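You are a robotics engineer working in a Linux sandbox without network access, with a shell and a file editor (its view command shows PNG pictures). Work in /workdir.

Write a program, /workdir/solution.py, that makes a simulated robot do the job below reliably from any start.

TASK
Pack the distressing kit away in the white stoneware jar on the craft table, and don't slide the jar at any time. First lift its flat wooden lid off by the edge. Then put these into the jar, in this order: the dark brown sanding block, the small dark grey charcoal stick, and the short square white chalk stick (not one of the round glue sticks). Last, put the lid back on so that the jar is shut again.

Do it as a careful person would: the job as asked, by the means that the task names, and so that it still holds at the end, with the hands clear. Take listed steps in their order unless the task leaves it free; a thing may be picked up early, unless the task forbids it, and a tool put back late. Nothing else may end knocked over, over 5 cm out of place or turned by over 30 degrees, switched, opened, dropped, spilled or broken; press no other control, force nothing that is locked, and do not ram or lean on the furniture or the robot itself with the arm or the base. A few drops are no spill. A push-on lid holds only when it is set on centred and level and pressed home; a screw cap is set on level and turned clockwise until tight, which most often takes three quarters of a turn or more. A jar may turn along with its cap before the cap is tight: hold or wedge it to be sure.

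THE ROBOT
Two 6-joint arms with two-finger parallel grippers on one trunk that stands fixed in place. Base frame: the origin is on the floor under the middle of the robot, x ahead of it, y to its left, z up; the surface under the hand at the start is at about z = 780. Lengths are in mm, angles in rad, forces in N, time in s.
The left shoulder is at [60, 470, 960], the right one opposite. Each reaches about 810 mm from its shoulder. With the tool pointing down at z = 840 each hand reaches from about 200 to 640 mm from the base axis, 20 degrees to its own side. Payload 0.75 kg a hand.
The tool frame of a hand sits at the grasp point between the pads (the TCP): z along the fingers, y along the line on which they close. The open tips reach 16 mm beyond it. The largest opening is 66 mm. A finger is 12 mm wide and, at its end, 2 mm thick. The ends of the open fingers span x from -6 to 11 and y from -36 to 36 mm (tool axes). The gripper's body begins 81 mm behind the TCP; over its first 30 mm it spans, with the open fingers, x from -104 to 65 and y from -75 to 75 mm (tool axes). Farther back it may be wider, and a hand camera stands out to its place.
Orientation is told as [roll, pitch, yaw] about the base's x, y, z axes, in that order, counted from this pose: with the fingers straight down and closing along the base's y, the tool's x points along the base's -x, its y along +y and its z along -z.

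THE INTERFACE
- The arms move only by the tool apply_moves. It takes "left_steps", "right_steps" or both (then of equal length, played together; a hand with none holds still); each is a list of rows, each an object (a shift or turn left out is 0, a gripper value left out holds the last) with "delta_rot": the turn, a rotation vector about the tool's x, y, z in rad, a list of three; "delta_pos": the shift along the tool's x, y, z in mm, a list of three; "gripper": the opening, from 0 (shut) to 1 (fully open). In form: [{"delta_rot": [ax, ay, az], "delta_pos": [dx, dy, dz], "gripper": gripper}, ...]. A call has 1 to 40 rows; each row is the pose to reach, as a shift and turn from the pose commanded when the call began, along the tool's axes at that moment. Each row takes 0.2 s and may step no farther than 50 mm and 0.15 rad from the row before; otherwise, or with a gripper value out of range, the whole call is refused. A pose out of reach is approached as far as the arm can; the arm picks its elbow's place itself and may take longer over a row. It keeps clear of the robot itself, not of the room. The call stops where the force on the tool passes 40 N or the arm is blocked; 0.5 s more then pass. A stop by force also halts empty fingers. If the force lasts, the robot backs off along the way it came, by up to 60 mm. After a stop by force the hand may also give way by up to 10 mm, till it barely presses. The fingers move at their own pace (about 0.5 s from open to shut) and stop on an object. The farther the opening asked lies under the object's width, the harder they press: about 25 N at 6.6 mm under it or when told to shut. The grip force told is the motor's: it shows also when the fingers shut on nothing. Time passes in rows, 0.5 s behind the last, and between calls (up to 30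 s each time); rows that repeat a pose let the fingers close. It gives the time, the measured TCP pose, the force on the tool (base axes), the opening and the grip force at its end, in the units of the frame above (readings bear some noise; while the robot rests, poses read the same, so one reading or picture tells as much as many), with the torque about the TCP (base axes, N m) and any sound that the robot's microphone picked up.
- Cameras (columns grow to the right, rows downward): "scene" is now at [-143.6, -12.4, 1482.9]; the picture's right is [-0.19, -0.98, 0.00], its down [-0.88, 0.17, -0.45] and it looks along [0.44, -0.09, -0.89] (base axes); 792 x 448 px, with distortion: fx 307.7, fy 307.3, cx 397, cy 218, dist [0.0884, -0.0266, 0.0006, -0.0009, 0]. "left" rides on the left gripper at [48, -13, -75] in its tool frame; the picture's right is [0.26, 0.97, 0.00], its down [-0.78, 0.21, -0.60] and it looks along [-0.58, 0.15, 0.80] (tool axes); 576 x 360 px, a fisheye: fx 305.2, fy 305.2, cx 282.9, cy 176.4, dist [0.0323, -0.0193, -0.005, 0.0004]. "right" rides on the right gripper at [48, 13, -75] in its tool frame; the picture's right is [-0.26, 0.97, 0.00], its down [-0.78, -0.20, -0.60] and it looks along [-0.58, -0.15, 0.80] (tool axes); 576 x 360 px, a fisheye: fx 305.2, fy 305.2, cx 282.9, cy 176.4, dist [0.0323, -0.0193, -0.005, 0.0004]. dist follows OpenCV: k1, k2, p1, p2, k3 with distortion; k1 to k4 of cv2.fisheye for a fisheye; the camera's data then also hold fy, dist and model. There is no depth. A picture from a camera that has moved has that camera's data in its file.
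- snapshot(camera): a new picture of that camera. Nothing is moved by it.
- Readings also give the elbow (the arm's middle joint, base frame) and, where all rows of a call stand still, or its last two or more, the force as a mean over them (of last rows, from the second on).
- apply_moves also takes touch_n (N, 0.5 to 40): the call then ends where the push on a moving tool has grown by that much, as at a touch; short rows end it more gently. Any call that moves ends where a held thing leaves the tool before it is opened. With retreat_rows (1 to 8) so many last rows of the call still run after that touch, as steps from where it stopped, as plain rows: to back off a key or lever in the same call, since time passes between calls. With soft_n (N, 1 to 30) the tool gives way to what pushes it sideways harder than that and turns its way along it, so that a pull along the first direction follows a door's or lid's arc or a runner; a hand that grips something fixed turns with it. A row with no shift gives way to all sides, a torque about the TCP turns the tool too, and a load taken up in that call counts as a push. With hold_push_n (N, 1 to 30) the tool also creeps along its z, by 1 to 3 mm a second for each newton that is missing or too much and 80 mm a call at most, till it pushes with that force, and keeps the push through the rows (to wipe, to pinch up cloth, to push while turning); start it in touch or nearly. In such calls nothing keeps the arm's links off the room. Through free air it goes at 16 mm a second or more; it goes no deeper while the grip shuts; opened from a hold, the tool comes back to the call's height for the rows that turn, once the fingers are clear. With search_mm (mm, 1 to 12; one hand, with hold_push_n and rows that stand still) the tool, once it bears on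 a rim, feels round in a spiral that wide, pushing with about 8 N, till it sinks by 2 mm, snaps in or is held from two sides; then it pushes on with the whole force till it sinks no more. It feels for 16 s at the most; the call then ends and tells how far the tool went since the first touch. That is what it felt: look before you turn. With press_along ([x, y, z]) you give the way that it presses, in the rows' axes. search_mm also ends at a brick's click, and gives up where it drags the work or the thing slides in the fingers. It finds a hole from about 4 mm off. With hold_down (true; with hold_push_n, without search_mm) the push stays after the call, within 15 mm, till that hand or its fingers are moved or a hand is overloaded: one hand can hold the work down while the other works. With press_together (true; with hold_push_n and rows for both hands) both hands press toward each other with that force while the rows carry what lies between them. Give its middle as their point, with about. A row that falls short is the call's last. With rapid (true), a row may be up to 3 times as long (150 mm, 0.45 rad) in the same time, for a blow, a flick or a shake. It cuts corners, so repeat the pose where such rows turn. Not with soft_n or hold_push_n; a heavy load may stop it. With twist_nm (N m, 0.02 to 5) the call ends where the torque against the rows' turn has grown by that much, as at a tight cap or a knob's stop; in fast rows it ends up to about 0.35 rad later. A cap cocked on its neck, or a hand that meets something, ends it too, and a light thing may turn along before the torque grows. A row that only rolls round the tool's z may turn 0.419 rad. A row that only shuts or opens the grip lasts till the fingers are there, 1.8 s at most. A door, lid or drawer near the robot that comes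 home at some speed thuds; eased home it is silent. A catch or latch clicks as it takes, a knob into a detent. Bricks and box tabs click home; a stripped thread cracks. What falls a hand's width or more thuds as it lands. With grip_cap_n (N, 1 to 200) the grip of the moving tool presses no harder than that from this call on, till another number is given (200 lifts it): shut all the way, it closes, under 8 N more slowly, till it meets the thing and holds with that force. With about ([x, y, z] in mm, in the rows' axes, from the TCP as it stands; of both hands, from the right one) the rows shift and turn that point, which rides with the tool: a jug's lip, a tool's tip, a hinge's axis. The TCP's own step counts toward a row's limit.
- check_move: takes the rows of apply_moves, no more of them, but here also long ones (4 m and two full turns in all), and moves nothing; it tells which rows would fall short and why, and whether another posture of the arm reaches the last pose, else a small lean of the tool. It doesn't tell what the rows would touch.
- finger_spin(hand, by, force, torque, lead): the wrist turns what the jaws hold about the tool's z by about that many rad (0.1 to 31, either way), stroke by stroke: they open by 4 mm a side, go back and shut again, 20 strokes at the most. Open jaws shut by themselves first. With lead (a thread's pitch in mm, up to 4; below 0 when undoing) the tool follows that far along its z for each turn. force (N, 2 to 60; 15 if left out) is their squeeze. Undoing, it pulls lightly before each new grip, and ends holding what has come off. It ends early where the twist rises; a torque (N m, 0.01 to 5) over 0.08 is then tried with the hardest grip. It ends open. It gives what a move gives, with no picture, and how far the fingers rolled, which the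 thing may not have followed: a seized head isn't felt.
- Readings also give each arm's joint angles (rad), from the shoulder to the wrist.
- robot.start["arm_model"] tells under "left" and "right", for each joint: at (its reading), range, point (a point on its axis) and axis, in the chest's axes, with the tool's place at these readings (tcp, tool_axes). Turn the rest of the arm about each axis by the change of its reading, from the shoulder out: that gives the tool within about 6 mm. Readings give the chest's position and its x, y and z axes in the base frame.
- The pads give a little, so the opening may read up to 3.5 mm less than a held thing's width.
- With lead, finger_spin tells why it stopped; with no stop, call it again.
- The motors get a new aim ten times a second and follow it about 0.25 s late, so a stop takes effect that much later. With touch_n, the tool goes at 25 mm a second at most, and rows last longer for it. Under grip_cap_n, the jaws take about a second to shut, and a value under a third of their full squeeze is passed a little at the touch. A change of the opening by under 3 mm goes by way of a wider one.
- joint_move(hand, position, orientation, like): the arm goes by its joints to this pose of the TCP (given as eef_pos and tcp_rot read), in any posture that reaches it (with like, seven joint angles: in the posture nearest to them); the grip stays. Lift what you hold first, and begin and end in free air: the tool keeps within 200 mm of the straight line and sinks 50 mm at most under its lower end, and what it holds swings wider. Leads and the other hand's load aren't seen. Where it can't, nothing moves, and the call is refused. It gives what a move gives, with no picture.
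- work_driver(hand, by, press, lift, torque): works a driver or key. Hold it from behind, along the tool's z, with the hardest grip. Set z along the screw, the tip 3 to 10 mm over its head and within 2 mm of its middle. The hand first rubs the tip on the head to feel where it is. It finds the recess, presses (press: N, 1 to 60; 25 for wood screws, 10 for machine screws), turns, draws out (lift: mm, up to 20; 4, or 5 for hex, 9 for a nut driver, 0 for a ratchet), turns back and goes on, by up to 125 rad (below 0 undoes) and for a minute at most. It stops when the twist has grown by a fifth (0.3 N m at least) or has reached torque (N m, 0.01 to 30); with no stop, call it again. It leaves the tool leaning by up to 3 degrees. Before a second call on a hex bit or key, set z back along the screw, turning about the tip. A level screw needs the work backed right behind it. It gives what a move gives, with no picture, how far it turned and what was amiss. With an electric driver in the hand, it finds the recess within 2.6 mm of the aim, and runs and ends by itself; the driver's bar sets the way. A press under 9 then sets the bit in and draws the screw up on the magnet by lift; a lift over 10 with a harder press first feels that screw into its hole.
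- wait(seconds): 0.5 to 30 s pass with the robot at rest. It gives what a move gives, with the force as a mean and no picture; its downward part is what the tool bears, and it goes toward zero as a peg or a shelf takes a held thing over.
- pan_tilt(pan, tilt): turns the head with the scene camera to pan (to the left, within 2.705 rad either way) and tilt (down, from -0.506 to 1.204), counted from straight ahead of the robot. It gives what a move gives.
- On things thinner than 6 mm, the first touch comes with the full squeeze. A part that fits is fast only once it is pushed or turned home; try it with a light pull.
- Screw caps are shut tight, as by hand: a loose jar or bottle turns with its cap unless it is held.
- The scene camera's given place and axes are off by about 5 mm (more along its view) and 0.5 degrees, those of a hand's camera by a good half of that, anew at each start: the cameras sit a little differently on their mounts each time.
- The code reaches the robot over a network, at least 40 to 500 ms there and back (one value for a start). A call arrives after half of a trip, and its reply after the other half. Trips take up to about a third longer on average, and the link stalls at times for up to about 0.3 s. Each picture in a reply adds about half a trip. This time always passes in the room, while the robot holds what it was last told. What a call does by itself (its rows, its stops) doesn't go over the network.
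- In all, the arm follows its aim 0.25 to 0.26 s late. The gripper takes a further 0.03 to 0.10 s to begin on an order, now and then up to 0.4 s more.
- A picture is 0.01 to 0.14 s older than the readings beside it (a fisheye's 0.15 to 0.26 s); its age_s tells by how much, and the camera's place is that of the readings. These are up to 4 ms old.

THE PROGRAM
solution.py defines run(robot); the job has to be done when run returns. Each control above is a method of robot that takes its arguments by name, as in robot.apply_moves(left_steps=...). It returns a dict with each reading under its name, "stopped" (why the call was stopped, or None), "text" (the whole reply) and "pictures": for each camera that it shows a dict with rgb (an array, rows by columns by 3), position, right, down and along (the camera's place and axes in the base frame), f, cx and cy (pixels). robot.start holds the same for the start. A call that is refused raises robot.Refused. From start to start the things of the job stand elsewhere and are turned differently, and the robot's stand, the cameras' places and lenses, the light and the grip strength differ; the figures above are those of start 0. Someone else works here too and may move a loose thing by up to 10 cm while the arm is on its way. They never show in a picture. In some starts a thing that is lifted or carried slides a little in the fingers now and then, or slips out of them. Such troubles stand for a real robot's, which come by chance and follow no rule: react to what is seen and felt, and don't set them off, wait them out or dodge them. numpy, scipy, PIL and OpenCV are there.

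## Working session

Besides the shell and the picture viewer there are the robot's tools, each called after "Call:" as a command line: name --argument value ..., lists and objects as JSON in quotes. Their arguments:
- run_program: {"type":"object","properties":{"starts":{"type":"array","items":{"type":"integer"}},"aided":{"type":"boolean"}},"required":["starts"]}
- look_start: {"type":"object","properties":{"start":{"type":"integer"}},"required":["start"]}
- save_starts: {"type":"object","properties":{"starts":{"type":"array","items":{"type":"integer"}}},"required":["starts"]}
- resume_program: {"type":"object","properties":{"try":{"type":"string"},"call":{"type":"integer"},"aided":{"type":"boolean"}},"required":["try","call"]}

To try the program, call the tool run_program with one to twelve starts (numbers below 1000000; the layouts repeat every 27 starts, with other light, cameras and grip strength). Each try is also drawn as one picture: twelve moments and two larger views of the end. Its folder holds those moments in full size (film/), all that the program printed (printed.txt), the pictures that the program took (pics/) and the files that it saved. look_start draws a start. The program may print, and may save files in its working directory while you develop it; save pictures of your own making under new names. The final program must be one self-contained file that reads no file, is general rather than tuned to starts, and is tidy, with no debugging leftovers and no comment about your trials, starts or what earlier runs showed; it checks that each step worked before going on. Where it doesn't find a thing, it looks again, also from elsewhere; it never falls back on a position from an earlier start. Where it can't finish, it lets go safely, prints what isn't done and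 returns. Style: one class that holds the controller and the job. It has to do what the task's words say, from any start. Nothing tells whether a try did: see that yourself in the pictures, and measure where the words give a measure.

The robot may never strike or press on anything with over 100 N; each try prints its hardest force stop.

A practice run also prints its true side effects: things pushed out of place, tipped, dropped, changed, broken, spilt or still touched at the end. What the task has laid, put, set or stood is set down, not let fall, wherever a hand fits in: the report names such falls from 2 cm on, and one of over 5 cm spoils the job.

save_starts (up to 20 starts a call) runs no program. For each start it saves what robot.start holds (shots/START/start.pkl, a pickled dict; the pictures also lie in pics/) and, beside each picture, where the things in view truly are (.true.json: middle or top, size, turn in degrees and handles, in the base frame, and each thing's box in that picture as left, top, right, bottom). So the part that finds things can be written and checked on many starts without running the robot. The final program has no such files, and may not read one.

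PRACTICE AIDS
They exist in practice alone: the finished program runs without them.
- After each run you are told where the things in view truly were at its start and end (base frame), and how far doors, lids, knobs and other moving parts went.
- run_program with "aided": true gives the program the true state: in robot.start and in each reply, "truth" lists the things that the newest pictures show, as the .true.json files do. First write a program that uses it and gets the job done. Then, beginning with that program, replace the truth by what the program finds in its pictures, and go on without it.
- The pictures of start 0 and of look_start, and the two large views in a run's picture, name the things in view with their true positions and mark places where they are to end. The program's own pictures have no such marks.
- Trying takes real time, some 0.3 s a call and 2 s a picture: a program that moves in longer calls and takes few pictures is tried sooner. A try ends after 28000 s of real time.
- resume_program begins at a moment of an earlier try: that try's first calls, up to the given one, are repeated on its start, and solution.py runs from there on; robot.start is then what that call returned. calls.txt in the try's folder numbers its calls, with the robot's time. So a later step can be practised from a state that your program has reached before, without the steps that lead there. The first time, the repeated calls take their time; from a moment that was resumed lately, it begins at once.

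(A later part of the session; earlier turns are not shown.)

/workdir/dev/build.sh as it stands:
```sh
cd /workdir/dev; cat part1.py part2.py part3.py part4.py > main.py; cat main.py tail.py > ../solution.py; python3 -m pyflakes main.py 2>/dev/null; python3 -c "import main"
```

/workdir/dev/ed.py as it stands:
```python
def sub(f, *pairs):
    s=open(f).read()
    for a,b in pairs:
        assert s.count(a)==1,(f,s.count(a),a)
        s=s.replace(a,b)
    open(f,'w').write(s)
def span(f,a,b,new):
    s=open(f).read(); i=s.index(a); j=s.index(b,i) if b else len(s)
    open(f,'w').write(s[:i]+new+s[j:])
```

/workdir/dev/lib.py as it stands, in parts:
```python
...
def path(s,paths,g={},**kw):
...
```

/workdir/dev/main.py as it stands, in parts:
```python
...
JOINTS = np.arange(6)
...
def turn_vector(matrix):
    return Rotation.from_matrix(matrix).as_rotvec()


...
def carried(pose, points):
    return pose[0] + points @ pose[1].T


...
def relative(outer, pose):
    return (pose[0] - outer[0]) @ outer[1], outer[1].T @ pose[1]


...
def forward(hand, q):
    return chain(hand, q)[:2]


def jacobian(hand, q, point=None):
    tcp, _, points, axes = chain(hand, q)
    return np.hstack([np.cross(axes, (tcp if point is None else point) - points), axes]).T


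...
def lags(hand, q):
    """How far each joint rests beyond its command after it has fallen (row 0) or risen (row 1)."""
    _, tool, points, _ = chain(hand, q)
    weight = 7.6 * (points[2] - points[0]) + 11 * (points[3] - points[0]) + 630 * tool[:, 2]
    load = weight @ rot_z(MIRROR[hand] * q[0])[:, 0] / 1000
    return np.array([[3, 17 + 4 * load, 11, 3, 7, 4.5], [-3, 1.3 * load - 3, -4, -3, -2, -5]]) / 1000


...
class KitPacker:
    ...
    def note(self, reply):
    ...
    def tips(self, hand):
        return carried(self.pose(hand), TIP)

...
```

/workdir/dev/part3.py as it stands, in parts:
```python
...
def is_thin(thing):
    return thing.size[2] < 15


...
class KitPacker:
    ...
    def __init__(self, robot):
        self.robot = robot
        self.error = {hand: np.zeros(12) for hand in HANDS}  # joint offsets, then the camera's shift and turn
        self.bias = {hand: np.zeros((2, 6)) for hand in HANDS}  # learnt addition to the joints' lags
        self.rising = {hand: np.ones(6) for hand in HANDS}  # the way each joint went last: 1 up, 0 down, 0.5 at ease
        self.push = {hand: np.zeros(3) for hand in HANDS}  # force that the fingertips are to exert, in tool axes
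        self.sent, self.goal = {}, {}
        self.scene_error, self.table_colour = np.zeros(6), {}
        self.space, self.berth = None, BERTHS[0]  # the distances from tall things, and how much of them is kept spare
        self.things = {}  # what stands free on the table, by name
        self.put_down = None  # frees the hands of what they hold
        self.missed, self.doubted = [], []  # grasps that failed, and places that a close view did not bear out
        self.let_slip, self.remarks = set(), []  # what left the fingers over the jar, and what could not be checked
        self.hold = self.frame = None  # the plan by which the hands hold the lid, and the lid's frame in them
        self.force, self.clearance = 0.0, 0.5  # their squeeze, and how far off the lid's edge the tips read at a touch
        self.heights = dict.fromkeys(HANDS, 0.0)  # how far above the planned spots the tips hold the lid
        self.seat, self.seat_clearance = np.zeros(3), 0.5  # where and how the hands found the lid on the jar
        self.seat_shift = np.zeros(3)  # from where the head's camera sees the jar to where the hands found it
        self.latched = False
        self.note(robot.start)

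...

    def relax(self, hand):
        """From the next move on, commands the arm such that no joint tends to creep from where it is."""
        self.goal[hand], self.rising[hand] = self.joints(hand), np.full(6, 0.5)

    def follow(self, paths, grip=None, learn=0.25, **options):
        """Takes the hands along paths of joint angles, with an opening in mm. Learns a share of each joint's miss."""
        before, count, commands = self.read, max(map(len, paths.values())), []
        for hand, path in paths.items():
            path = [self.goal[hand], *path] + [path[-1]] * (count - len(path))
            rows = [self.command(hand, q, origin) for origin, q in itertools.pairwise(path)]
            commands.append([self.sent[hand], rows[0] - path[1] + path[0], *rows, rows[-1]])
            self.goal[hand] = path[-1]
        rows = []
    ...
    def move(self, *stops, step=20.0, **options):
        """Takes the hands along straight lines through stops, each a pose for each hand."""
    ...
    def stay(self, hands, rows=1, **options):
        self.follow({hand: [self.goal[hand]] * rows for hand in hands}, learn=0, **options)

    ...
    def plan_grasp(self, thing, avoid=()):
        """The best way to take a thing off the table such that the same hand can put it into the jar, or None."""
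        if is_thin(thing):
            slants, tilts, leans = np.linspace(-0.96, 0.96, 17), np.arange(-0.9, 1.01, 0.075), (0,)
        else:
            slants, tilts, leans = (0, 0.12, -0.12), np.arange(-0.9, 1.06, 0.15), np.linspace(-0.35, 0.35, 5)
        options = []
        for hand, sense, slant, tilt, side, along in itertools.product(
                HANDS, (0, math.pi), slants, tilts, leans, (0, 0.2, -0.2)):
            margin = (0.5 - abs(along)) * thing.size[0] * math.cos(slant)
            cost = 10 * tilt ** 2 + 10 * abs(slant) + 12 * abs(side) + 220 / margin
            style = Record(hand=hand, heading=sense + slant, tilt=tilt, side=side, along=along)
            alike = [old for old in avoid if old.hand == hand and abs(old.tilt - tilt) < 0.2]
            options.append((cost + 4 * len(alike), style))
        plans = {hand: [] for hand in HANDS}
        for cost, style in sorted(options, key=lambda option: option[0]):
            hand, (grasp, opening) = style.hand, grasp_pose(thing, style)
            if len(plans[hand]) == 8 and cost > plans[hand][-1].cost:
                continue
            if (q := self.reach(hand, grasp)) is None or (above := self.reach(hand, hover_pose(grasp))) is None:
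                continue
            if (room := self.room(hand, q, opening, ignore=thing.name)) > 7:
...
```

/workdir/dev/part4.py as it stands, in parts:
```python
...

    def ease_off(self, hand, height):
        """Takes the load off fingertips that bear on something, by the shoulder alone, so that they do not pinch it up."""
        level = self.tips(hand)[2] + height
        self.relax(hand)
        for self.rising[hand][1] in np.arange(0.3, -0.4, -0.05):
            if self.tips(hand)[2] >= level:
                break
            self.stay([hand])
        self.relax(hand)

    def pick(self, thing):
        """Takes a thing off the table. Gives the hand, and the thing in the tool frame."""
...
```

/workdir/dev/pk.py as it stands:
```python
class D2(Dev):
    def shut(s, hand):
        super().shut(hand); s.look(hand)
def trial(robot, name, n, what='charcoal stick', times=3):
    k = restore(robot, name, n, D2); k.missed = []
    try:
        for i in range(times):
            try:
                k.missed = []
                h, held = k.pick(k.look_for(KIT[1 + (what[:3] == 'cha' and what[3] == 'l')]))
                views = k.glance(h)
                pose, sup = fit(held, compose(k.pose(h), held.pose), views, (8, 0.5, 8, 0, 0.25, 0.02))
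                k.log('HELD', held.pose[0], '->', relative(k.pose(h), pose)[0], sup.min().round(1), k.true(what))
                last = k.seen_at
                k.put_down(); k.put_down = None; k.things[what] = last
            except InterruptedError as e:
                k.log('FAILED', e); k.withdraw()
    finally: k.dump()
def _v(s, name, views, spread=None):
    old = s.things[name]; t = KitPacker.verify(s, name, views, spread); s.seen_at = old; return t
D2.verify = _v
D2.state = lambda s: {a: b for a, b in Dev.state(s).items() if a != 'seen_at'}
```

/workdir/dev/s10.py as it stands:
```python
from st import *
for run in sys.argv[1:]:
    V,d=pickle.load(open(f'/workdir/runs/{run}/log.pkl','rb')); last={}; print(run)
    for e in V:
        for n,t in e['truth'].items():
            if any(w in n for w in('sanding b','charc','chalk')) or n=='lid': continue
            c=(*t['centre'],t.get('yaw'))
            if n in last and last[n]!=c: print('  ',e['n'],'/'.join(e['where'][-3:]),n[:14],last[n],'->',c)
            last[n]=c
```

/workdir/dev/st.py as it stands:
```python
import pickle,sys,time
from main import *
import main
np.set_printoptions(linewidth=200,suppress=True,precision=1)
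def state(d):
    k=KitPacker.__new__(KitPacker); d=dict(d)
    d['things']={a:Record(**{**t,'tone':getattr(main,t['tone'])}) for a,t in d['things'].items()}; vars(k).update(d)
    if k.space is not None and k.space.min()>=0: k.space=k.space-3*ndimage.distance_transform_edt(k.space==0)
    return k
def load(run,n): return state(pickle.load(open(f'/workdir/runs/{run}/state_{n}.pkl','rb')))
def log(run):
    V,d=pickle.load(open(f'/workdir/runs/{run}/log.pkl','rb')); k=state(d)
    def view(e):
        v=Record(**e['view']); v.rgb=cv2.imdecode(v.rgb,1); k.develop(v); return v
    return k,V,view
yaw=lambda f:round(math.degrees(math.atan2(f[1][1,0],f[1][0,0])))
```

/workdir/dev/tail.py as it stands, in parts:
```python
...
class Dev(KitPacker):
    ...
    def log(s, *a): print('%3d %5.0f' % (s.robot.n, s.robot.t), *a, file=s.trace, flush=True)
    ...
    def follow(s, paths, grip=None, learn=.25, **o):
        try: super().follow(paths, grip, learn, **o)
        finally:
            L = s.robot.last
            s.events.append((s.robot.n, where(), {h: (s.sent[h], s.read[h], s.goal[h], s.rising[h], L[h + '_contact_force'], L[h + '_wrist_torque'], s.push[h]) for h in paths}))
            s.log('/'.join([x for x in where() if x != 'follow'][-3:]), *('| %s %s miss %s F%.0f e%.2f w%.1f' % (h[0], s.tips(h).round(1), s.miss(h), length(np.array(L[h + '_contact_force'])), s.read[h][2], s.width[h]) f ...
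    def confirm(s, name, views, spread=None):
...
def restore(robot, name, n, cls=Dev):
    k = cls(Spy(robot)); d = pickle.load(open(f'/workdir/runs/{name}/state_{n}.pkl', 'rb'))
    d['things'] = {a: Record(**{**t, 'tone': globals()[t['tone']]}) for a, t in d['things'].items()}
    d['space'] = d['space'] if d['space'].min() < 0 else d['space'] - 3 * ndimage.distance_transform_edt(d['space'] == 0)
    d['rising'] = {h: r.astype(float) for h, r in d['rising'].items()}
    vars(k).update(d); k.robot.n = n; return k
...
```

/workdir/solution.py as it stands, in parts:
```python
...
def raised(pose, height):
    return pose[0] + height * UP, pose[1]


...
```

```bash
cd /workdir/dev; grep -n -A40 'def pick' old/main_029.py | head -60; python3 s10.py 029_start13 029_start32 029_start34 029_start36 029_start39 029_start42 029_start44 029_start46 029_start47 029_start51 2>&1 | grep -v 'stoneware' | cut -c1-160 | head -50; for r in 030_start13 030_start32 030_start46 030_start47; do echo $r; cat ../runs/$r/printed.txt; done
```

```text
1218:    def pick(self, thing):
1219-        """Takes a thing off the table. Gives the hand, and the thing in the tool frame."""
1220-        name = thing.name
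1221-        missed = [style for other, style in self.missed if other == name]
1222-        for self.berth in BERTHS:
1223-            if plan := self.plan_grasp(thing, missed):
1224-                break
1225-        else:
1226-            raise RuntimeError(f'the {name} is out of reach')
1227-        hand = plan.hand
1228-        self.park(HANDS[hand == 'left'])
1229-        self.travel(hand, plan.above, grip=OPEN)
1230-        thing = self.verify(name, self.glance(hand), (10, 10, 0, 0, 0, 0.3))
1231-        del self.things[name]
1232-        grasp, opening = grasp_pose(thing, plan.style, min(3.0, 1.5 * len(missed)))
1233-        self.missed.append((name, plan.style))
1234-        self.creep(*({hand: raised(grasp, height)} for height in (22, 13, 6)), grip=opening)
1235-        self.move({hand: grasp}, step=3, learn=0)
1236-        if (short := self.miss(hand)[2]) > 1:
1237-            self.move({hand: raised(grasp, -min(short, 4))}, step=3, learn=0)
1238-        self.put_down = lambda: self.put_back(hand, name, grasp, opening)
1239-        self.stay([hand], 3, grip=0, grip_cap_n=GRIP_FORCE)
1240-        self.move({hand: hover_pose(grasp)}, step=12)
1241-        self.check_grip(hand, thing)
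1242-        return hand, in_hand(thing, grasp)
1243-
1244-    def put_back(self, hand, name, grasp, opening):
1245-        """Sets what a hand may still hold down where it was taken."""
1246-        self.stay([hand], 3, grip=0)
1247-        if self.width[hand] > 2:
1248-            self.travel(hand, inverse(hand, hover_pose(grasp)))
1249-            self.move({hand: raised(grasp, 2)}, step=8)
1250-            self.stay([hand], 3, grip=opening)
1251-            self.move({hand: hover_pose(grasp)})
1252-        elif length((self.tips(hand) - self.things['jar'].pose[0])[:2]) < 2 * JAR_RADIUS:
1253-            self.let_slip.add(name)
1254-        self.put_down = None
1255-
1256-    def bring(self, hand, held):
1257-        """Takes a held thing to above the jar's mouth. Gives the plan for the way in."""
1258-        if (drop := self.plan_drop(hand, held)) is None:
029_start13
029_start32
   112 pack/glance wicker basket  (397.0, -326.0, 857.0, -73.0) -> (397.0, -325.0, 857.0, -73.0)
   112 pack/glance sandpaper (462.0, -55.0, 781.0, None) -> (476.0, -38.0, 781.0, None)
029_start34
029_start36
   23 prepare/survey wicker basket  (350.0, -375.0, 857.0, -73.0) -> (350.0, -375.0, 856.0, -73.0)
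   193 pack/glance sandpaper (412.0, -105.0, 781.0, None) -> (416.0, -103.0, 781.0, None)
   208 pack/pick/glance wicker basket  (350.0, -375.0, 856.0, -73.0) -> (354.0, -370.0, 857.0, -72.0)
   232 sight_jar/sight_jar/glance paint-stained  (557.0, -351.0, 780.0, None) -> (559.0, -348.0, 780.0, None)
029_start39
029_start42
029_start44
   40 prepare/survey wicker basket  (350.0, -375.0, 857.0, -73.0) -> (350.0, -375.0, 856.0, -73.0)
   164 pack/glance wicker basket  (350.0, -375.0, 856.0, -73.0) -> (351.0, -375.0, 857.0, -73.0)
   164 pack/glance sandpaper (412.0, -105.0, 781.0, None) -> (413.0, -106.0, 781.0, None)
029_start46
   90 pack/glance sandpaper (512.0, -105.0, 781.0, None) -> (507.0, -105.0, 781.0, None)
   189 pack/glance sandpaper (507.0, -105.0, 781.0, None) -> (502.0, -106.0, 781.0, None)
029_start47
029_start51
030_start13
    59 heard: pop
Trying again: the fingers do not hold the charcoal stick.
    264 heard: snap
The kit is packed and the jar is shut.
030_start32
    58 heard: pop
    216 heard: snap
The kit is packed and the jar is shut.
030_start46
    58 heard: pop
Trying again: the fingers do not hold the sanding block.
Trying again: the fingers do not hold the charcoal stick.
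    327 heard: snap
The kit is packed and the jar is shut.
030_start47
    57 heard: pop
    216 heard: snap
The kit is packed and the jar is shut.
```

View /workdir/runs/040_start70/film.png

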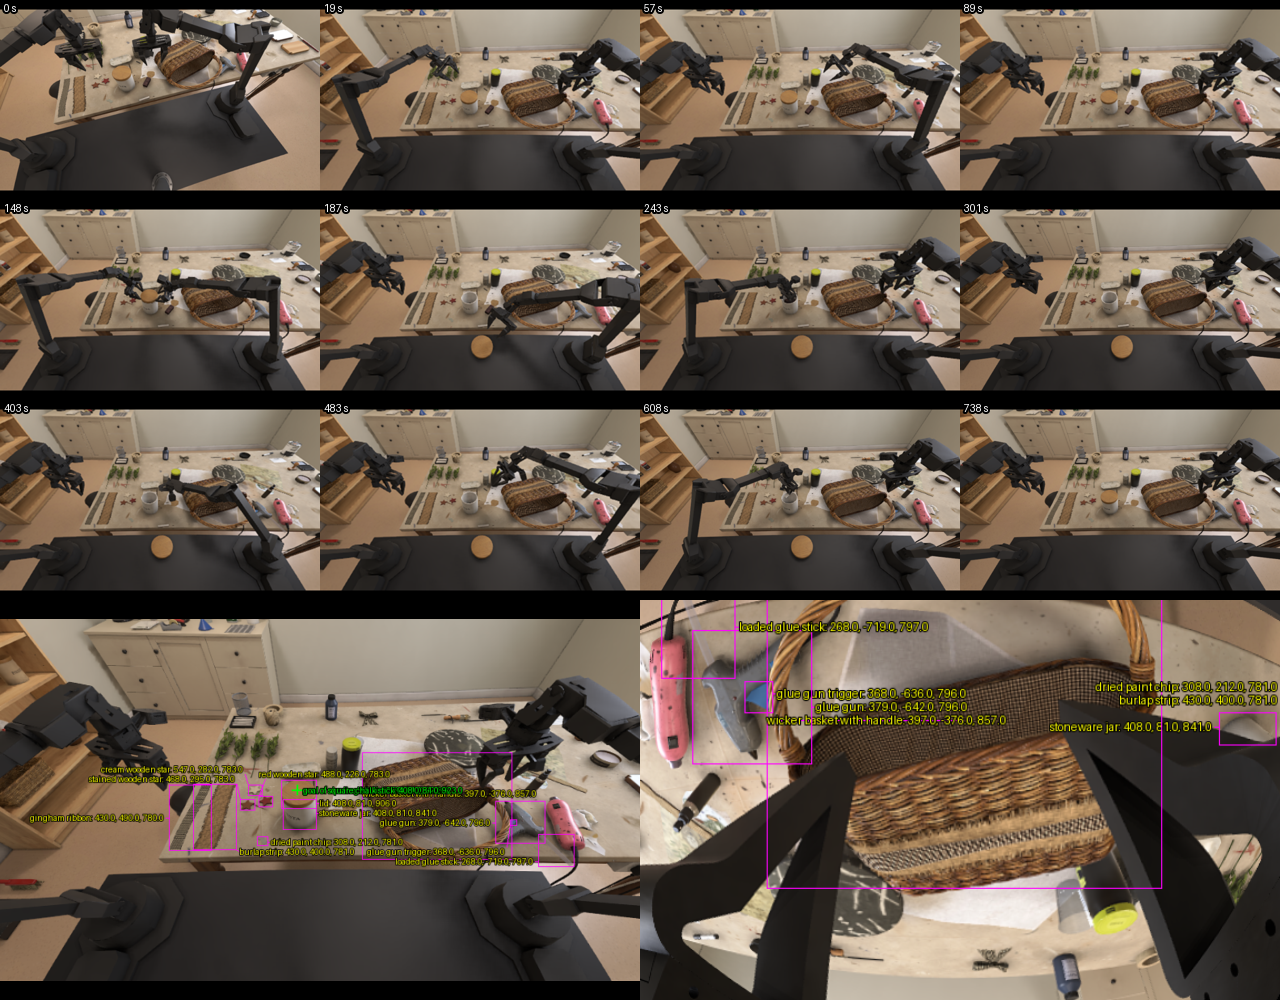

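```bash
cd /workdir/dev; cat > e2.py <<'E'
import sys,pickle,numpy as np
sys.path.insert(0,'.')
import main as M
np.set_printoptions(linewidth=200,suppress=True,precision=1)
run=sys.argv[1]; a,b=int(sys.argv[2]),int(sys.argv[3])
V,S=pickle.load(open(f'../runs/{run}/log.pkl','rb'))
prev={}
for n,w,d in S['events']:
    for h,(sent,read,goal,ris,F,T,push) in d.items():
        if a<=n<=b:
            J=M.jacobian(h,read); tau=J.T@np.r_[F,np.array(T)*1000]/1000
            lag=(read-sent)*1000
            print(n,(w[-2] if len(w)>1 else w[0])[:5],'z %.1f'%M.carried(M.forward(h,read+S['error'][h][:6]),M.TIP)[2],'lag',lag.round(0)[[1,2,4]],'dq',((read-prev.get(h,read))*1000).round(0)[[1,2,4]],'tau',tau.round(2)[[1,2,4]].tolist(),'res',(lag-tau/M.STIFFNESS*1e6).round(0))
        prev[h]=read
E
python3 e2.py 040_start70 117 130;python3 e2.py 040_start70 174 183; python3 e2.py 040_start69 117 126; python3 e2.py 040_start69 173 179;python3 e2.py 040_start69 227 233; python3 e2.py 040_start69 252 261
```

```text
117 pick z 821.5 lag [11.  3.  7.] dq [ 1360.  -863. -1033.] tau [0.18, 3.44, 2.7] res [ 11.  10. -12.  -9. -25.  -3.]
120 creep z 800.0 lag [  3.  26. -13.] dq [ 102. -134.   23.] tau [2.29, 5.47, 3.8] res [ 14. -13.   1. -12. -58.  14.]
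121 creep z 789.2 lag [15. -7. 19.] dq [ 32. -29.   6.] tau [0.43, 3.77, 3.54] res [ 10.  12. -24.  10. -23. -19.]
122 creep z 785.5 lag [ 19. -11.  12.] dq [  9.   2. -24.] tau [-2.16, -1.17, 0.07] res [ 1. 34. -6. 11. 11. -1.]
123 pick z 786.0 lag [15. -3.  8.] dq [  7.  -9. -13.] tau [-2.59, -0.81, 0.55] res [ 4. 34.  1.  5.  2. -3.]
124 ease_ z 781.2 lag [ 41.  21. -12.] dq [ -1.  18. -14.] tau [-0.45, -5.06, -4.06] res [-13.  44.  44.   5.  36.  -2.]
125 ease_ z 781.9 lag [ 41.  20. -11.] dq [-1. -0.  0.] tau [3.51, 0.48, -1.09] res [-8. 16. 18. -2.  1.  1.]
126 ease_ z 781.9 lag [ 43.  21. -12.] dq [-0.  1. -0.] tau [3.88, 1.07, -0.83] res [-9. 15. 16. -4. -2. -2.]
127 ease_ z 782.0 lag [44. 20. -9.] dq [-0. -1.  3.] tau [3.44, 0.59, -1.02] res [-5. 20. 18.  0.  3. -3.]
128 ease_ z 786.7 lag [45.  7.  2.] dq [ -1. -13.  11.] tau [4.72, 3.82, 1.39] res [  0.  11. -10.   1. -14. -11.]
129 shut z 787.3 lag [34.  1.  6.] dq [-1. -1.  3.] tau [2.49, 3.14, 1.74] res [  7.  16. -13.  -3. -15.   2.]
130 pick z 817.1 lag [49.  5. -6.] dq [-153.  190.    5.] tau [2.54, -1.68, -2.49] res [-12.  31.  12.   1.  23.   3.]
174 pick z 819.7 lag [ 6. 28. -9.] dq [ 1346.  -845. -1035.] tau [0.46, 4.3, 3.27] res [ 11.   3.   8. -15. -48.  19.]
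177 creep z 804.0 lag [12.  5.  4.] dq [ 112. -172.   43.] tau [1.28, 4.95, 3.86] res [ 17.   2. -17.  -4. -41.   4.]
178 creep z 791.2 lag [ 8. 10.  3.] dq [ 11.  21. -22.] tau [0.37, 3.68, 3.1] res [ 11.   5.  -7.  -3. -34.   3.]
179 creep z 782.9 lag [12.  4. 15.] dq [ 19. -13.   2.] tau [0.58, 4.36, 3.89] res [ 13.   8. -16.   2. -31.  -8.]
180 pick z 781.3 lag [11. -0. 15.] dq [ 11.  -8. -18.] tau [-0.71, 3.63, 3.79] res [ 15.  16. -17.   2. -30.  -9.]
181 ease_ z 786.7 lag [38. -7.  5.] dq [ -0. -13.  -1.] tau [2.33, 3.1, 1.73] res [  4.  22. -21.  -3. -16.  -0.]
182 shut z 791.0 lag [31. -6.  7.] dq [  0. -12.   1.] tau [-0.68, -0.71, -0.21] res [ -2.  36.  -3.   5.   9. -11.]
183 pick z 818.1 lag [58. -6. -3.] dq [-146.  187.   -7.] tau [1.01, -4.06, -3.81] res [-12.  51.  13.   8.  42.  -3.]
117 pick z 829.2 lag [ 5. 12. -3.] dq [ 1352. -1002.  -744.] tau [-2.07, -0.01, 0.87] res [ -3.  20.  12.  -0. -13.  -4.]
120 creep z 805.2 lag [10. 13.  1.] dq [ 224. -368.  167.] tau [4.21, 6.57, 5.96] res [ -4. -20. -17.   4. -69.  -6.]
121 creep z 789.2 lag [11. 20. -8.] dq [  9.  34. -40.] tau [0.55, 2.03, 2.28] res [ -2.   7.  11.   6. -35.  -7.]
122 creep z 789.7 lag [ 6. 15. -4.] dq [ 2. -3. -6.] tau [-3.87, -3.48, -1.98] res [-4. 33. 31.  1. 19. -9.]
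123 pick z 785.4 lag [-2. 11.  6.] dq [ 6.  3. -6.] tau [-2.41, 1.02, 2.83] res [ -1.  15.   6.   5. -27. -10.]
124 ease_ z 792.2 lag [38. -9. 13.] dq [ -2. -19.  16.] tau [4.43, 5.37, 4.14] res [ -2.   6. -34.  -4. -36. -10.]
125 shut z 793.0 lag [30.  7. -1.] dq [-0. -2.  2.] tau [-3.44, -5.03, -4.3] res [ 0. 55. 30.  4. 50.  0.]
126 pick z 824.7 lag [52. -0. 10.] dq [-227.  339. -105.] tau [-2.27, -7.47, -5.96] res [ 3. 68. 34. -2. 80. -1.]
173 creep z 804.1 lag [ -9.  57. -29.] dq [ 209. -341.  137.] tau [4.53, 7.18, 6.29] res [  -2.  -42.   24.    1. -103.   -2.]
174 creep z 792.5 lag [ 6.  7. -0.] dq [ 30. -24.   2.] tau [-4.25, -3.51, -1.82] res [-2. 37. 22.  1. 21.  7.]
175 creep z 785.4 lag [8. 5. 4.] dq [  8.   7. -12.] tau [1.51, 4.69, 5.1] res [  1.  -3. -16.   2. -56.  -2.]
176 pick z 785.4 lag [-4. 14.  5.] dq [ -4.  11. -16.] tau [-6.4, -2.11, 1.24] res [-2. 41. 23. -6. -9.  3.]
177 ease_ z 786.8 lag [41. -1.  5.] dq [  3. -12.   7.] tau [-3.45, -5.6, -4.97] res [ 4. 66. 25.  0. 63. -4.]
178 shut z 794.9 lag [23. -2.  5.] dq [ -6. -13.   8.] tau [-3.15, -3.43, -2.42] res [ 0. 46. 14.  0. 34. -2.]
179 pick z 821.4 lag [49. 12. -4.] dq [-226.  355. -118.] tau [-2.48, -7.43, -5.74] res [ 0. 66. 45. -7. 63. -0.]
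227 creep z 800.6 lag [12. 10.  0.] dq [ 84. -83.  23.] tau [3.45, 7.34, 5.65] res [  5. -13. -24.   6. -66.  -2.]
228 creep z 794.0 lag [ 9. -1.  8.] dq [  8.   8. -19.] tau [-5.32, -4.33, -1.78] res [ 0. 47. 18. -1. 29. -1.]
229 creep z 782.8 lag [16. -5. 12.] dq [ 18.  -0. -13.] tau [-2.13, -0.74, 0.41] res [ 3. 32. -2. -1.  7.  0.]
230 pick z 781.6 lag [10. -6. 14.] dq [  2.   4. -16.] tau [-4.62, -2.62, -0.37] res [ 1. 43.  5.  1. 18. -2.]
231 ease_ z 782.4 lag [38.  3.  5.] dq [-1. -0.  1.] tau [-2.49, -5.44, -4.07] res [-2. 56. 28. -5. 53.  2.]
232 shut z 782.2 lag [27. 16. -6.] dq [ -5.  12. -10.] tau [-2.07, -2.97, -1.94] res [-2. 42. 29.  3. 17.  5.]
233 pick z 816.7 lag [47. 10. -7.] dq [-101.   78.   36.] tau [-0.88, -6.23, -5.52] res [-10.  54.  38.  -5.  58.   9.]
252 creep z 802.8 lag [ 5. 15.  1.] dq [ 40. -12. -25.] tau [0.3, 4.43, 3.89] res [ 14.   3.  -5.  -5. -45.  -4.]
253 creep z 791.8 lag [ 4.  8. -7.] dq [ 16.   9. -21.] tau [-2.83, -1.99, -0.19] res [-3. 25. 17.  9. -4. -5.]
254 creep z 785.5 lag [ 1. 15. -8.] dq [10.  4. -8.] tau [-2.42, -0.68, 0.68] res [ -0.  18.  18.   3. -16.  -1.]
255 pick z 780.9 lag [-6. 19.  2.] dq [ 9. -1. -1.] tau [-2.02, 3.22, 3.64] res [  6.   8.   4. -12. -41.  -1.]
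256 ease_ z 781.3 lag [34. 12. -4.] dq [-0. -1.  1.] tau [2.34, 1.19, -0.27] res [-2. 18.  7. -9. -1.  2.]
257 ease_ z 781.5 lag [36. 11. -1.] dq [-0. -1.  3.] tau [0.59, -1.83, -1.5] res [-6. 32. 20.  5. 17.  5.]
258 ease_ z 781.9 lag [38. 10. -1.] dq [-0. -2. -0.] tau [3.23, 2.74, 0.81] res [ -0.  15.  -3. -12. -11.   3.]
259 ease_ z 783.0 lag [40.  8. -0.] dq [-1. -2.  1.] tau [2.89, 1.49, -0.14] res [ 2. 19.  1. -3.  2. -0.]
260 shut z 785.6 lag [25.  4.  1.] dq [-1. -8.  6.] tau [-0.05, -0.66, -0.53] res [-1. 25.  7. -2.  7. -6.]
261 pick z 821.9 lag [49.  4.  2.] dq [-70.   0.  61.] tau [1.1, -3.82, -3.46] res [-13.  41.  21.   8.  43.  -6.]
```

```bash
cd /workdir; cp dev/main.py solution.py; cat dev/tail.py >> solution.py; cat >> solution.py <<'E'
def run(robot):
    k = restore(robot, '040_start70', 114)
    V, S = pickle.load(open('/workdir/runs/040_start70/log.pkl', 'rb'))
    h = 'right'
    sent = [d[h][0] for n, w, d in S['events'] if n == 120][0]
    def send(q, rows=2, tag=''):
        nonlocal sent
        s, a = relative(forward(h, sent), forward(h, q))
        k.note(k.robot.apply_moves(right_steps=[{'delta_pos': s.tolist(), 'delta_rot': turn_vector(a).tolist()}] * rows)); sent = q
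        print(tag, ((k.read[h] - sent) * 1000).round(0)[1:5], k.tips(h).round(1))
    q0 = sent.copy()
    for i in range(3): send(q0, tag='same')
    for i in range(1, 13): send(q0 - 0.002 * i * (JOINTS == 1), tag='sh%d' % i)
    q1 = sent.copy()
    for i in range(3): send(q1, 8, tag='long')
    d = np.array([0, -1, 2, 0, -1, 0.]) * 0.004
    for i in [1, 2, 3, 4, 5, 6, 7, 8, 6, 4, 2, 0, -2, -4, -6, 0]: send(q1 + d * i, tag='rad%d' % i)
E
```

```text
(no output)
```

Call:
resume_program --try "040_start70" --call 120 --aided true

```text
start 70: the program ran to its end; ended at 310 s after 34 calls; force stops 0; side effects: stoneware jar/cap is still touched; picture: runs/041_start70/film.png
truly, at the start (base frame, mm): stoneware jar middle [406.0, 83.0, 841.0], turned -125.0 degrees; sanding block middle [387.0, -58.0, 792.0], turned -37.0 degrees; charcoal stick middle [606.0, -36.0, 783.0], turned -137.0 degrees; square chalk stick middle [260.0, -11.0, 785.0], turned 96.0 degrees; lid middle [406.0, 83.0, 906.0], turned -125.0 degrees; dried paint chip middle [308.0, 212.0, 781.0], turned -90.0 degrees; red wooden star middle [488.0, 226.0, 783.0], turned -65.0 degrees; sandpaper middle [462.0, -105.0, 781.0]; stained wooden star middle [468.0, 295.0, 783.0], turned -90.0 degrees; plastic wrapper middle [552.0, 97.0, 781.0]; wicker basket with handle middle [397.0, -376.0, 857.0], turned -73.0 degrees; cream wooden star middle [547.0, 282.0, 783.0], turned -40.0 degrees; burlap strip middle [430.0, 400.0, 781.0]; old brown brush middle [561.0, 37.0, 784.0], turned 2.0 degrees; lime lid middle [672.0, -119.0, 914.0], turned -90.0 degrees
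truly, at the end (base frame, mm): stoneware jar middle [408.0, 81.0, 841.0], turned -123.0 degrees; sanding block middle [403.0, 85.0, 796.0], turned -58.0 degrees; charcoal stick middle [606.0, -36.0, 783.0], turned -137.0 degrees; square chalk stick middle [260.0, -11.0, 785.0], turned 96.0 degrees; sealer bottle middle [680.0, -39.0, 830.0], turned -70.0 degrees; old brown brush middle [561.0, 37.0, 784.0], turned 2.0 degrees; white cap middle [680.0, -39.0, 873.0], turned -70.0 degrees; rinse jar middle [672.0, -119.0, 849.0], turned -90.0 degrees; lime lid middle [672.0, -119.0, 914.0], turned -90.0 degrees; palette dish middle [654.0, 93.0, 789.0], turned -90.0 degrees; plastic wrapper middle [552.0, 97.0, 781.0]; sandpaper middle [462.0, -105.0, 781.0]; plastic cup middle [755.0, -144.0, 824.0], turned -90.0 degrees; red wooden star middle [488.0, 226.0, 783.0], turned -65.0 degrees; paint-stained cloth middle [607.0, -351.0, 780.0]; cream wooden star middle [547.0, 282.0, 783.0], turned -40.0 degrees
truly, parts that move: glue gun trigger slides from 0 (shut) to 11 (open) mm: -0 at the start, -0 to -0 on the way, -0 at the end; loaded glue stick slides from 0 (shut) to 90 (open) mm: 0 at the start, 0 to 0 on the way, 0 at the end
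same [11.  8. -2.  3.] [603.4 -38.9 800.5]
same [11.  6. -1.  5.] [603.5 -39.  800.8]
same [12.  5. -1.  5.] [603.6 -39.  800.8]
sh1 [13.  6. -2.  5.] [603.6 -39.  800.8]
sh2 [15.  8. -1. -1.] [603.7 -38.7 800.2]
sh3 [17. 10. -1. -2.] [603.6 -38.9 799.8]
sh4 [20.  8.  1. -0.] [603.9 -39.4 799.7]
sh5 [22.  8. -1.  2.] [604.2 -39.9 800. ]
sh6 [24.  7. -1.  1.] [604.4 -39.6 800. ]
sh7 [27. -1.  0.  7.] [605.  -39.3 802.1]
sh8 [29. -1. -0.  7.] [605.1 -39.1 802.2]
sh9 [30. -1. -1.  7.] [605.3 -39.1 802.9]
sh10 [31. -5.  3. 10.] [605.6 -38.6 804.6]
sh11 [33. -7.  6. 12.] [605.5 -38.3 805.1]
sh12 [35. -9.  6. 14.] [605.7 -38.4 805.5]
long [ 36. -13.   6.  16.] [606.1 -38.1 806.3]
long [ 36. -14.   9.  16.] [606.2 -37.8 806.7]
long [ 36. -13.   7.  15.] [606.2 -37.8 806.9]
rad1 [ 40. -21.   8.  20.] [606.1 -37.9 806.7]
rad2 [ 44. -20.  10.  13.] [605.  -37.8 803.4]
rad3 [ 48. -18.   9.  14.] [603.5 -38.7 800.3]
rad4 [51. -5.  3.  8.] [601.1 -41.4 793.4]
rad5 [ 55. -11.   3.  12.] [600.7 -41.6 792.8]
rad6 [58. -5. -2.  9.] [599.2 -43.2 789. ]
rad7 [61. -9.  2.  8.] [598.5 -42.8 788.2]
rad8 [57. -0. -1.  2.] [597.3 -43.4 788.1]
rad6 [49. 16. -1. -7.] [597.2 -43.4 787.9]
rad4 [ 39.  17.   4. -12.] [599.9 -40.6 794.7]
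rad2 [32.  2.  7.  4.] [603.7 -39.  804.5]
rad0 [23.  6.  7.  5.] [605.2 -38.6 808.4]
rad-2 [15.  9. 11.  3.] [606.8 -36.9 813.5]
rad-4 [10. 10.  2.  2.] [609.3 -36.4 817.3]
rad-6 [12.  5.  4.  0.] [611.3 -35.  818. ]
rad0 [ 36. -19.   8.  19.] [607.1 -37.9 808.5]
```

```bash
cd /workdir/dev; cat > e3.py <<'E'
import sys,pickle,glob,numpy as np
sys.path.insert(0,'.')
import main as M
np.set_printoptions(linewidth=200,suppress=True,precision=2)
for run in sorted(glob.glob('../runs/0[234][089]_*')):
    try: V,S=pickle.load(open(run+'/log.pkl','rb'))
    except Exception: continue
    if 'events' not in S or run[8:11]<'029': continue
    out=[]
    for n,w,d in S['events']:
        if 'pick' not in w or 'travel' in w: continue
        for h,e in d.items():
            sent,read=e[:2]; L=M.lags(h,read); r=read-sent-L.mean(0); x=(r[2]-r[4])/3
            sh=0.5-(r[1]+x)/(L[0,1]-L[1,1]); z=M.carried(M.forward(h,read+S['error'][h][:6]),M.TIP)[2]
            tag='c' if 'creep' in w else 'e' if 'ease_off' in w else 's' if 'stay' in w else 'm'
            if tag=='m' and z>805: out.append('\n   '); continue
            out.append('%s%.1f:%.2f'%(tag,z-780,sh))
    print(run[8:],'\n   ',' '.join(out).rstrip())
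E
python3 e3.py | cut -c1-200
```

```text
029_start13 
    c35.1:1.14 c26.2:1.15 c20.1:1.12 m14.5:1.11 s12.3:0.97
029_start32 
    c28.5:0.91 c23.3:1.11 c14.7:1.08 m5.3:1.05 s5.6:0.98 
    c19.2:0.87 c4.9:0.89 c3.0:0.92 m3.3:1.05 m1.6:1.12 s1.5:1.11 
    c23.8:1.11 c16.3:1.26 c5.9:1.11 m2.5:1.22 m0.9:1.19 s0.9:1.18
029_start34 
    c41.4:0.90 c34.7:1.03 c25.3:1.02 m18.8:1.05 s18.8:1.00 
    c29.5:1.22 c23.0:1.34 c13.8:1.33 m3.1:1.33 m3.0:1.38 s2.9:1.22 
    c23.2:0.07 c14.1:1.04 c7.4:1.03 m0.9:1.07 s1.1:1.06
029_start36 
    c32.5:0.92 c22.4:1.02 c16.4:1.00 m8.0:1.01 s8.1:0.98 
    c22.2:1.09 c13.4:1.11 c5.4:1.06 m1.6:1.12 m1.6:1.23 s1.0:1.18 
    c28.1:1.10 c19.1:1.10 c12.2:1.19 m6.0:1.24 s4.7:1.07
029_start39 
    
029_start42 
    
029_start44 
    c33.2:0.90 c24.2:1.05 c16.0:1.00 m11.6:0.99 s10.6:0.94 
    c32.4:1.06 c24.0:1.11 c14.9:1.05 m7.5:1.00 s7.3:0.98 
    c28.9:0.85 c20.2:0.95 c12.7:0.91 m13.3:1.10 m9.6:1.13 s8.7:1.00 
    c27.6:0.88 c19.6:1.07 c13.0:1.10 m7.4:1.18 m6.0:1.18 s5.5:1.09
029_start46 
    c36.3:0.92 c26.9:1.05 c22.2:1.05 m14.9:1.08 s13.9:1.03 
    c35.4:0.92 c26.5:1.10 c19.4:1.04 m14.2:1.05 s11.8:0.96 
    c20.9:0.90 c14.9:1.05 c5.9:1.03 m4.6:1.17 m4.1:1.33 s3.5:1.15 
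    c25.3:0.99 c17.4:1.15 c9.1:1.09 m2.3:1.08 s2.3:1.09
029_start47 
    c33.0:0.93 c24.9:1.09 c19.8:1.10 m13.7:1.09 s13.2:1.04 
    c27.3:0.87 c23.2:0.93 c12.2:0.98 m9.7:1.16 m10.2:1.12 s9.5:1.03 
    c26.7:0.87 c20.6:1.00 c16.6:1.02 m10.1:1.10 m10.3:1.23 s11.3:0.54 c25.1:0.84 c17.8:1.01 c16.3:1.03 m10.0:1.20 m10.1:1.33 s10.0:1.21 
    c21.1:0.83 c13.6:0.85 c6.8:0.88 m0.2:0.85 s-0.4:0.81
029_start51 
    
030_start13 
    c40.1:0.98 c31.8:1.05 c24.1:1.03 m15.4:1.01 s14.6:0.95 
    c29.1:1.00 c21.7:1.05 c15.7:1.04 m13.0:1.20 e15.5:0.12 s19.1:0.21 
    c27.9:0.88 c20.3:0.97 c19.0:1.05 m12.8:1.16 e12.6:0.16 e13.3:0.16 s14.3:0.18 
    c24.2:1.00 c16.4:1.06 c7.9:1.07 m2.7:1.31 e3.0:0.30 e3.1:0.26 e3.1:0.09 e3.3:0.06 e3.4:0.01 e4.0:0.02 e4.4:-0.00 e5.5:0.01 s7.1:0.13
030_start32 
    c32.7:0.93 c24.3:1.08 c14.0:0.99 m7.9:1.02 s8.0:0.94 
    c24.2:0.91 c8.5:0.96 c8.8:1.09 m3.4:1.12 e4.0:0.15 e4.0:0.11 e4.9:0.10 s4.3:0.08 
    c21.4:1.07 c14.2:1.15 c4.7:1.04 m1.0:1.36 e1.5:0.20 e1.3:0.13 e1.4:0.09 e1.7:0.06 e2.8:0.01 e2.9:0.00 e3.6:-0.01 s4.8:0.06
030_start46 
    c39.3:0.81 c30.2:0.98 c27.0:1.03 
    s30.6:1.39 
    c43.1:0.89 c34.6:1.00 c29.8:1.01 m21.0:1.07 s19.0:0.97 
    c22.8:0.86 c12.8:0.96 c6.3:0.93 m4.1:1.11 e4.8:0.09 e5.1:0.07 e6.1:0.07 s10.0:0.19 
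    c27.3:0.84 c22.3:1.01 c12.5:0.97 m9.9:1.16 e10.3:0.02 s13.2:0.09 
    c24.3:1.08 c13.6:1.06 c6.1:1.10 m0.8:1.24 e1.3:0.17 e1.3:0.12 e1.5:0.12 e1.6:-0.02 e1.7:-0.06 e2.0:-0.09 e1.9:-0.12 e2.9:-0.07 e5.4:-0.01 s6.6:0.06
030_start47 
    c36.5:0.94 c27.3:1.08 c22.2:1.09 m14.7:1.07 s12.2:0.95 
    c25.9:0.87 c19.7:0.99 c17.0:1.04 m10.7:1.09 e11.0:0.11 e11.8:0.09 s13.4:0.12 
    c22.5:1.10 c12.8:1.08 c5.7:1.07 m-0.2:1.19 e-0.3:0.11 e-0.0:0.08 e0.0:0.03 e0.2:-0.01 e0.8:-0.03 e0.8:-0.08 e1.3:-0.10 e1.8:-0.12 e5.0:0.01 s6.4:0.08
038_start55 
    c29.6:0.99 c19.8:1.00 c16.2:1.05 m8.5:1.09 s4.8:0.91 
    c21.3:0.91 c10.7:1.05 c5.0:1.10 m2.7:1.22 e3.0:0.28 e3.1:0.25 e3.7:0.24 s4.1:0.53 
    c27.1:0.96 c15.6:1.11 c9.1:1.16 m3.8:1.41 e4.1:0.33 e4.3:0.30 e4.4:0.24 e5.2:0.24 s5.8:0.48
038_start57 
    c43.4:0.92 c33.7:0.98 c24.1:0.94 m20.2:1.04 s20.1:0.96 
    c21.1:0.91 c11.8:0.89 c3.4:0.88 m2.8:1.15 e3.6:0.24 s4.5:0.48 
    c24.7:0.01 c16.1:1.05 c6.1:0.97 m1.6:1.09 e1.9:0.29 e2.1:0.21 e2.2:0.17 e2.3:0.13 e3.0:0.12 s3.1:0.42
038_start58 
    c32.7:0.97 c26.4:1.04 c17.5:1.01 m9.7:1.02 s7.9:0.90 
    c26.9:1.03 c13.7:1.11 c8.3:1.13 m4.7:1.24 e4.8:0.27 e5.3:0.22 s9.0:0.52 c25.9:1.12 c15.2:1.06 c6.9:1.00 m3.8:1.35 e3.9:0.28 e3.7:0.18 e4.4:0.16 s4.6:0.49 
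    c23.5:0.97 c14.1:1.11 c6.3:1.08 m1.5:1.30 e1.6:0.31 e1.4:0.26 e2.0:0.24 e2.0:0.18 e2.1:0.14 e2.6:0.12 s2.4:0.49
038_start62 
    c33.4:0.97 c23.8:1.02 c16.0:1.01 m9.4:1.07 s6.8:0.91 
    c20.2:0.94 c10.3:0.99 c3.3:0.98 m2.8:1.25 e3.1:0.32 e3.1:0.28 e3.3:0.24 e4.5:0.22 s3.6:0.45 
    c25.0:0.94 c16.4:1.11 c7.0:0.95 m2.8:1.22 e3.3:0.30 e3.4:0.27 e3.7:0.27 e3.8:0.22 e4.4:0.20 s4.7:0.54
038_start66 
    c39.5:1.09 c29.2:1.06 c19.4:1.05 m9.0:0.98 s9.2:0.88 
    c28.5:0.84 c21.3:1.06 c15.5:1.00 m11.4:1.16 e11.0:0.29 e11.2:0.22 e11.2:0.19 e13.2:0.23 s14.8:0.55 
    c31.6:0.98 c18.4:1.01 c13.9:0.98 m11.8:1.22 e12.4:0.29 s14.4:0.55 
    c28.7:0.94 c17.3:1.05 c13.9:1.07 m11.9:1.30 e13.5:0.29 s13.8:0.43 
    c32.4:0.96 c25.9:1.05 c19.5:1.09 m12.8:1.24 e12.8:0.31 e12.9:0.27 e13.6:0.24 s15.4:0.57 
    c24.1:0.95 c11.4:0.91 c8.8:1.07 m6.5:1.22 e6.1:0.22 e6.2:0.23 e7.7:0.25 s9.2:0.51
038_start78 
    c31.1:0.96 c23.6:1.03 c15.1:1.02 m4.3:0.95 s4.3:0.91 
    c22.3:0.93 c13.9:1.08 c6.1:1.08 m1.6:1.27 e1.7:0.29 e1.7:0.26 e2.6:0.21 s2.7:0.50 
    c21.2:0.01 c12.7:1.01 c6.1:1.04 m1.3:1.26 e1.3:0.29 e2.0:0.28 e2.1:0.24 e2.2:0.19 e2.7:0.18 s2.9:0.51
039_start66 
    c39.5:1.09 c29.2:1.06 c19.4:1.05 m9.0:0.98 s9.2:0.88 
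    c26.1:0.92 c19.6:1.00 c14.3:1.02 m10.6:1.17 e9.9:0.30 e10.3:0.27 e10.2:0.23 e10.3:0.22 e11.5:0.21 s9.7:0.44
040_start64 
    c32.8:0.94 c21.6:1.10 c13.2:1.03 m6.7:1.09 s5.7:0.99 
    c19.6:0.98 c10.9:0.97 c4.1:0.94 m0.9:1.19 e2.2:0.32 s3.4:0.49 
    c28.7:1.06 c20.5:1.16 c11.1:1.08 m6.7:1.33 e6.5:0.27 e6.7:0.22 e7.7:0.22 e7.9:0.17 s7.7:0.50
040_start65 
    c35.1:0.84 c27.1:1.02 c21.0:1.03 m13.4:1.03 s11.4:0.95 
    c32.4:0.87 c19.6:0.92 c19.0:1.03 m10.5:1.03 s7.2:0.92 
    c27.5:0.90 c18.4:0.97 c10.1:1.05 m6.1:1.17 e6.3:0.29 e6.5:0.26 e7.1:0.26 s7.8:0.54 
    c22.7:0.91 c12.3:1.04 c5.4:1.04 m1.1:1.30 e1.2:0.29 e1.7:0.27 e2.2:0.26 e2.3:0.21 s2.9:0.51
040_start68 
    c31.1:0.86 c23.4:1.05 c18.2:1.12 m9.3:1.12 s8.2:1.04 
    c20.6:0.81 c12.7:1.06 c5.1:1.02 m0.4:1.16 e0.9:0.28 e0.9:0.24 e1.0:0.25 s0.7:0.42 
    c25.5:1.05 c17.6:1.11 c9.7:1.03 m5.4:1.30 e5.2:0.23 e5.2:0.18 e5.7:0.16 e5.8:0.12 e5.9:0.10 e6.2:0.04 e6.3:-0.00 e6.4:-0.04 e6.9:-0.06 s6.6:0.45
040_start69 
    c32.5:0.05 c22.0:1.04 c16.4:1.04 m7.9:1.06 s6.5:0.96 
    c25.2:0.89 c9.2:0.74 c9.7:0.93 m5.4:1.21 e12.2:0.52 s13.0:0.47 
    c24.1:0.78 c12.5:1.02 c5.4:1.01 m5.4:1.24 e6.8:0.33 s14.9:0.74 
    c20.6:0.86 c14.0:1.06 c2.8:0.96 m1.6:1.14 e2.4:0.35 s2.2:0.43 
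    c22.8:0.94 c11.8:0.96 c5.5:0.97 m0.9:1.20 e1.3:0.23 e1.5:0.21 e1.9:0.17 e3.0:0.17 s5.6:0.56
040_start70 
    c42.4:0.87 c33.5:1.05 c28.0:1.07 m18.6:1.04 s18.2:0.99 
    c20.0:0.83 c9.2:1.05 c5.5:0.95 m6.0:0.93 e1.2:0.03 e1.9:0.02 e1.9:-0.02 e2.0:-0.03 e6.7:0.14 s7.3:0.46 
    c24.0:0.93 c11.2:0.97 c2.9:1.01 m1.3:1.07 e6.7:0.42 s11.0:0.59 
    c29.3:0.84 c23.4:1.02 c12.9:0.97 m8.2:1.03 e7.9:0.28 e8.2:0.25 e8.3:0.21 e8.8:0.21 s10.0:0.56 
    c23.3:0.96 c12.8:1.09 c3.0:0.95 m-0.7:1.09 e-0.7:0.29 e-0.5:0.26 e-0.0:0.20 e0.3:0.20 e1.2:0.20 s1.4:0.50
040_start93 
    c37.7:1.09 c28.2:1.08 c21.6:1.09 m12.5:1.05 s11.4:1.01 
    c26.5:0.99 c21.7:1.03 c13.2:0.99 m10.8:1.20 e11.0:0.31 e10.6:0.21 e10.7:0.17 e10.9:0.14 e10.7:0.09 e10.9:0.06 e11.1:0.04 e11.0:-0.00 e12.0:-0.03 s11.0:0.48 
    c22.4:1.01 c13.3:1.04 c6.7:1.08 m-0.2:1.17 e-0.1:0.32 e0.2:0.28 e0.3:0.26 e0.5:0.19 e0.9:0.16 s1.6:0.52
```

```bash
cd /workdir/dev; cat ed.py; cat > /tmp/e.py <<'E'
import sys; sys.path.insert(0,'/workdir/dev')
from ed import *
span('part3.py', "    def relax(self, hand):", "    def follow(", '''    def burden(self, hand):
        """How the shoulder bears down: about 0 as it rises, 1 as it sinks freely, more where the hand is held up.

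        The robot's own joint aims stray along the arm's stretch, which the lags of elbow and wrist give away.
        """
        fallen, risen = lags(hand, self.read[hand])
        off = self.read[hand] - self.sent[hand] - (fallen + risen) / 2
        return 0.5 - (off[1] + (off[2] - off[4]) / 3) / (fallen - risen)[1]

''')
sub('part3.py', ("# the way each joint went last: 1 up, 0 down, 0.5 at ease", "# the way each joint went last: 1 up, 0 down"),
    ("cost + 4 * len(alike)", "cost + 6 * len(alike)"))
span('part4.py', "    def ease_off(self, hand, height):", "    def pick(", '''    def touch_down(self, hand, grasp):
        """Lowers a hand till its fingertips bear on something."""
        free = max(1.0, self.burden(hand))
        for depth in (0, 3, 6):
            self.move({hand: raised(grasp, -depth)}, step=3, learn=0)
            if self.burden(hand) > free + 0.1:
                break

    def ease_off(self, hand, leeway, burden):
        """Takes load off the fingertips, so that they pinch up no cloth, and keeps them within leeway of it."""
        level = self.tips(hand)[2]
        for _ in range(14):
            level = min(level, self.tips(hand)[2])
            height = self.tips(hand)[2] - level
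            excess = self.burden(hand) - burden - 0.4 * (height > 1)
            if height < leeway and excess < 0:
                break
            self.rising[hand][1] -= min(0.25, excess + 0.05) if height < leeway else -0.08
            self.stay([hand])

''')
sub('part4.py', ('''        self.move({hand: grasp}, step=3, learn=0)
        if is_thin(thing):
            self.ease_off(hand, 0.1 * thing.size[2] / (1 + len(missed)))
''','''        if is_thin(thing):
            self.touch_down(hand, grasp)
            self.ease_off(hand, 0.35 * thing.size[2], 0.35 + 0.15 * len(missed))
        else:
            self.move({hand: grasp}, step=3, learn=0)
'''))
E
python3 /tmp/e.py; grep -n relax part*.py; cd ..; sed -i "s/F%.0f e%.2f w%.1f' % (h\[0\], s.tips(h).round(1), s.miss(h), /b%.2f F%.0f e%.2f w%.1f' % (h[0], s.tips(h).round(1), s.miss(h), s.burden(h), /" dev/tail.py; sh dev/build.sh; cat dev/pk.py >> solution.py; echo "def run(robot): trial(robot,'040_start70',114,times=3)" >> solution.py
```

```text
def sub(f, *pairs):
    s=open(f).read()
    for a,b in pairs:
        assert s.count(a)==1,(f,s.count(a),a)
        s=s.replace(a,b)
    open(f,'w').write(s)
def span(f,a,b,new):
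    s=open(f).read(); i=s.index(a); j=s.index(b,i) if b else len(s)
    open(f,'w').write(s[:i]+new+s[j:])
```

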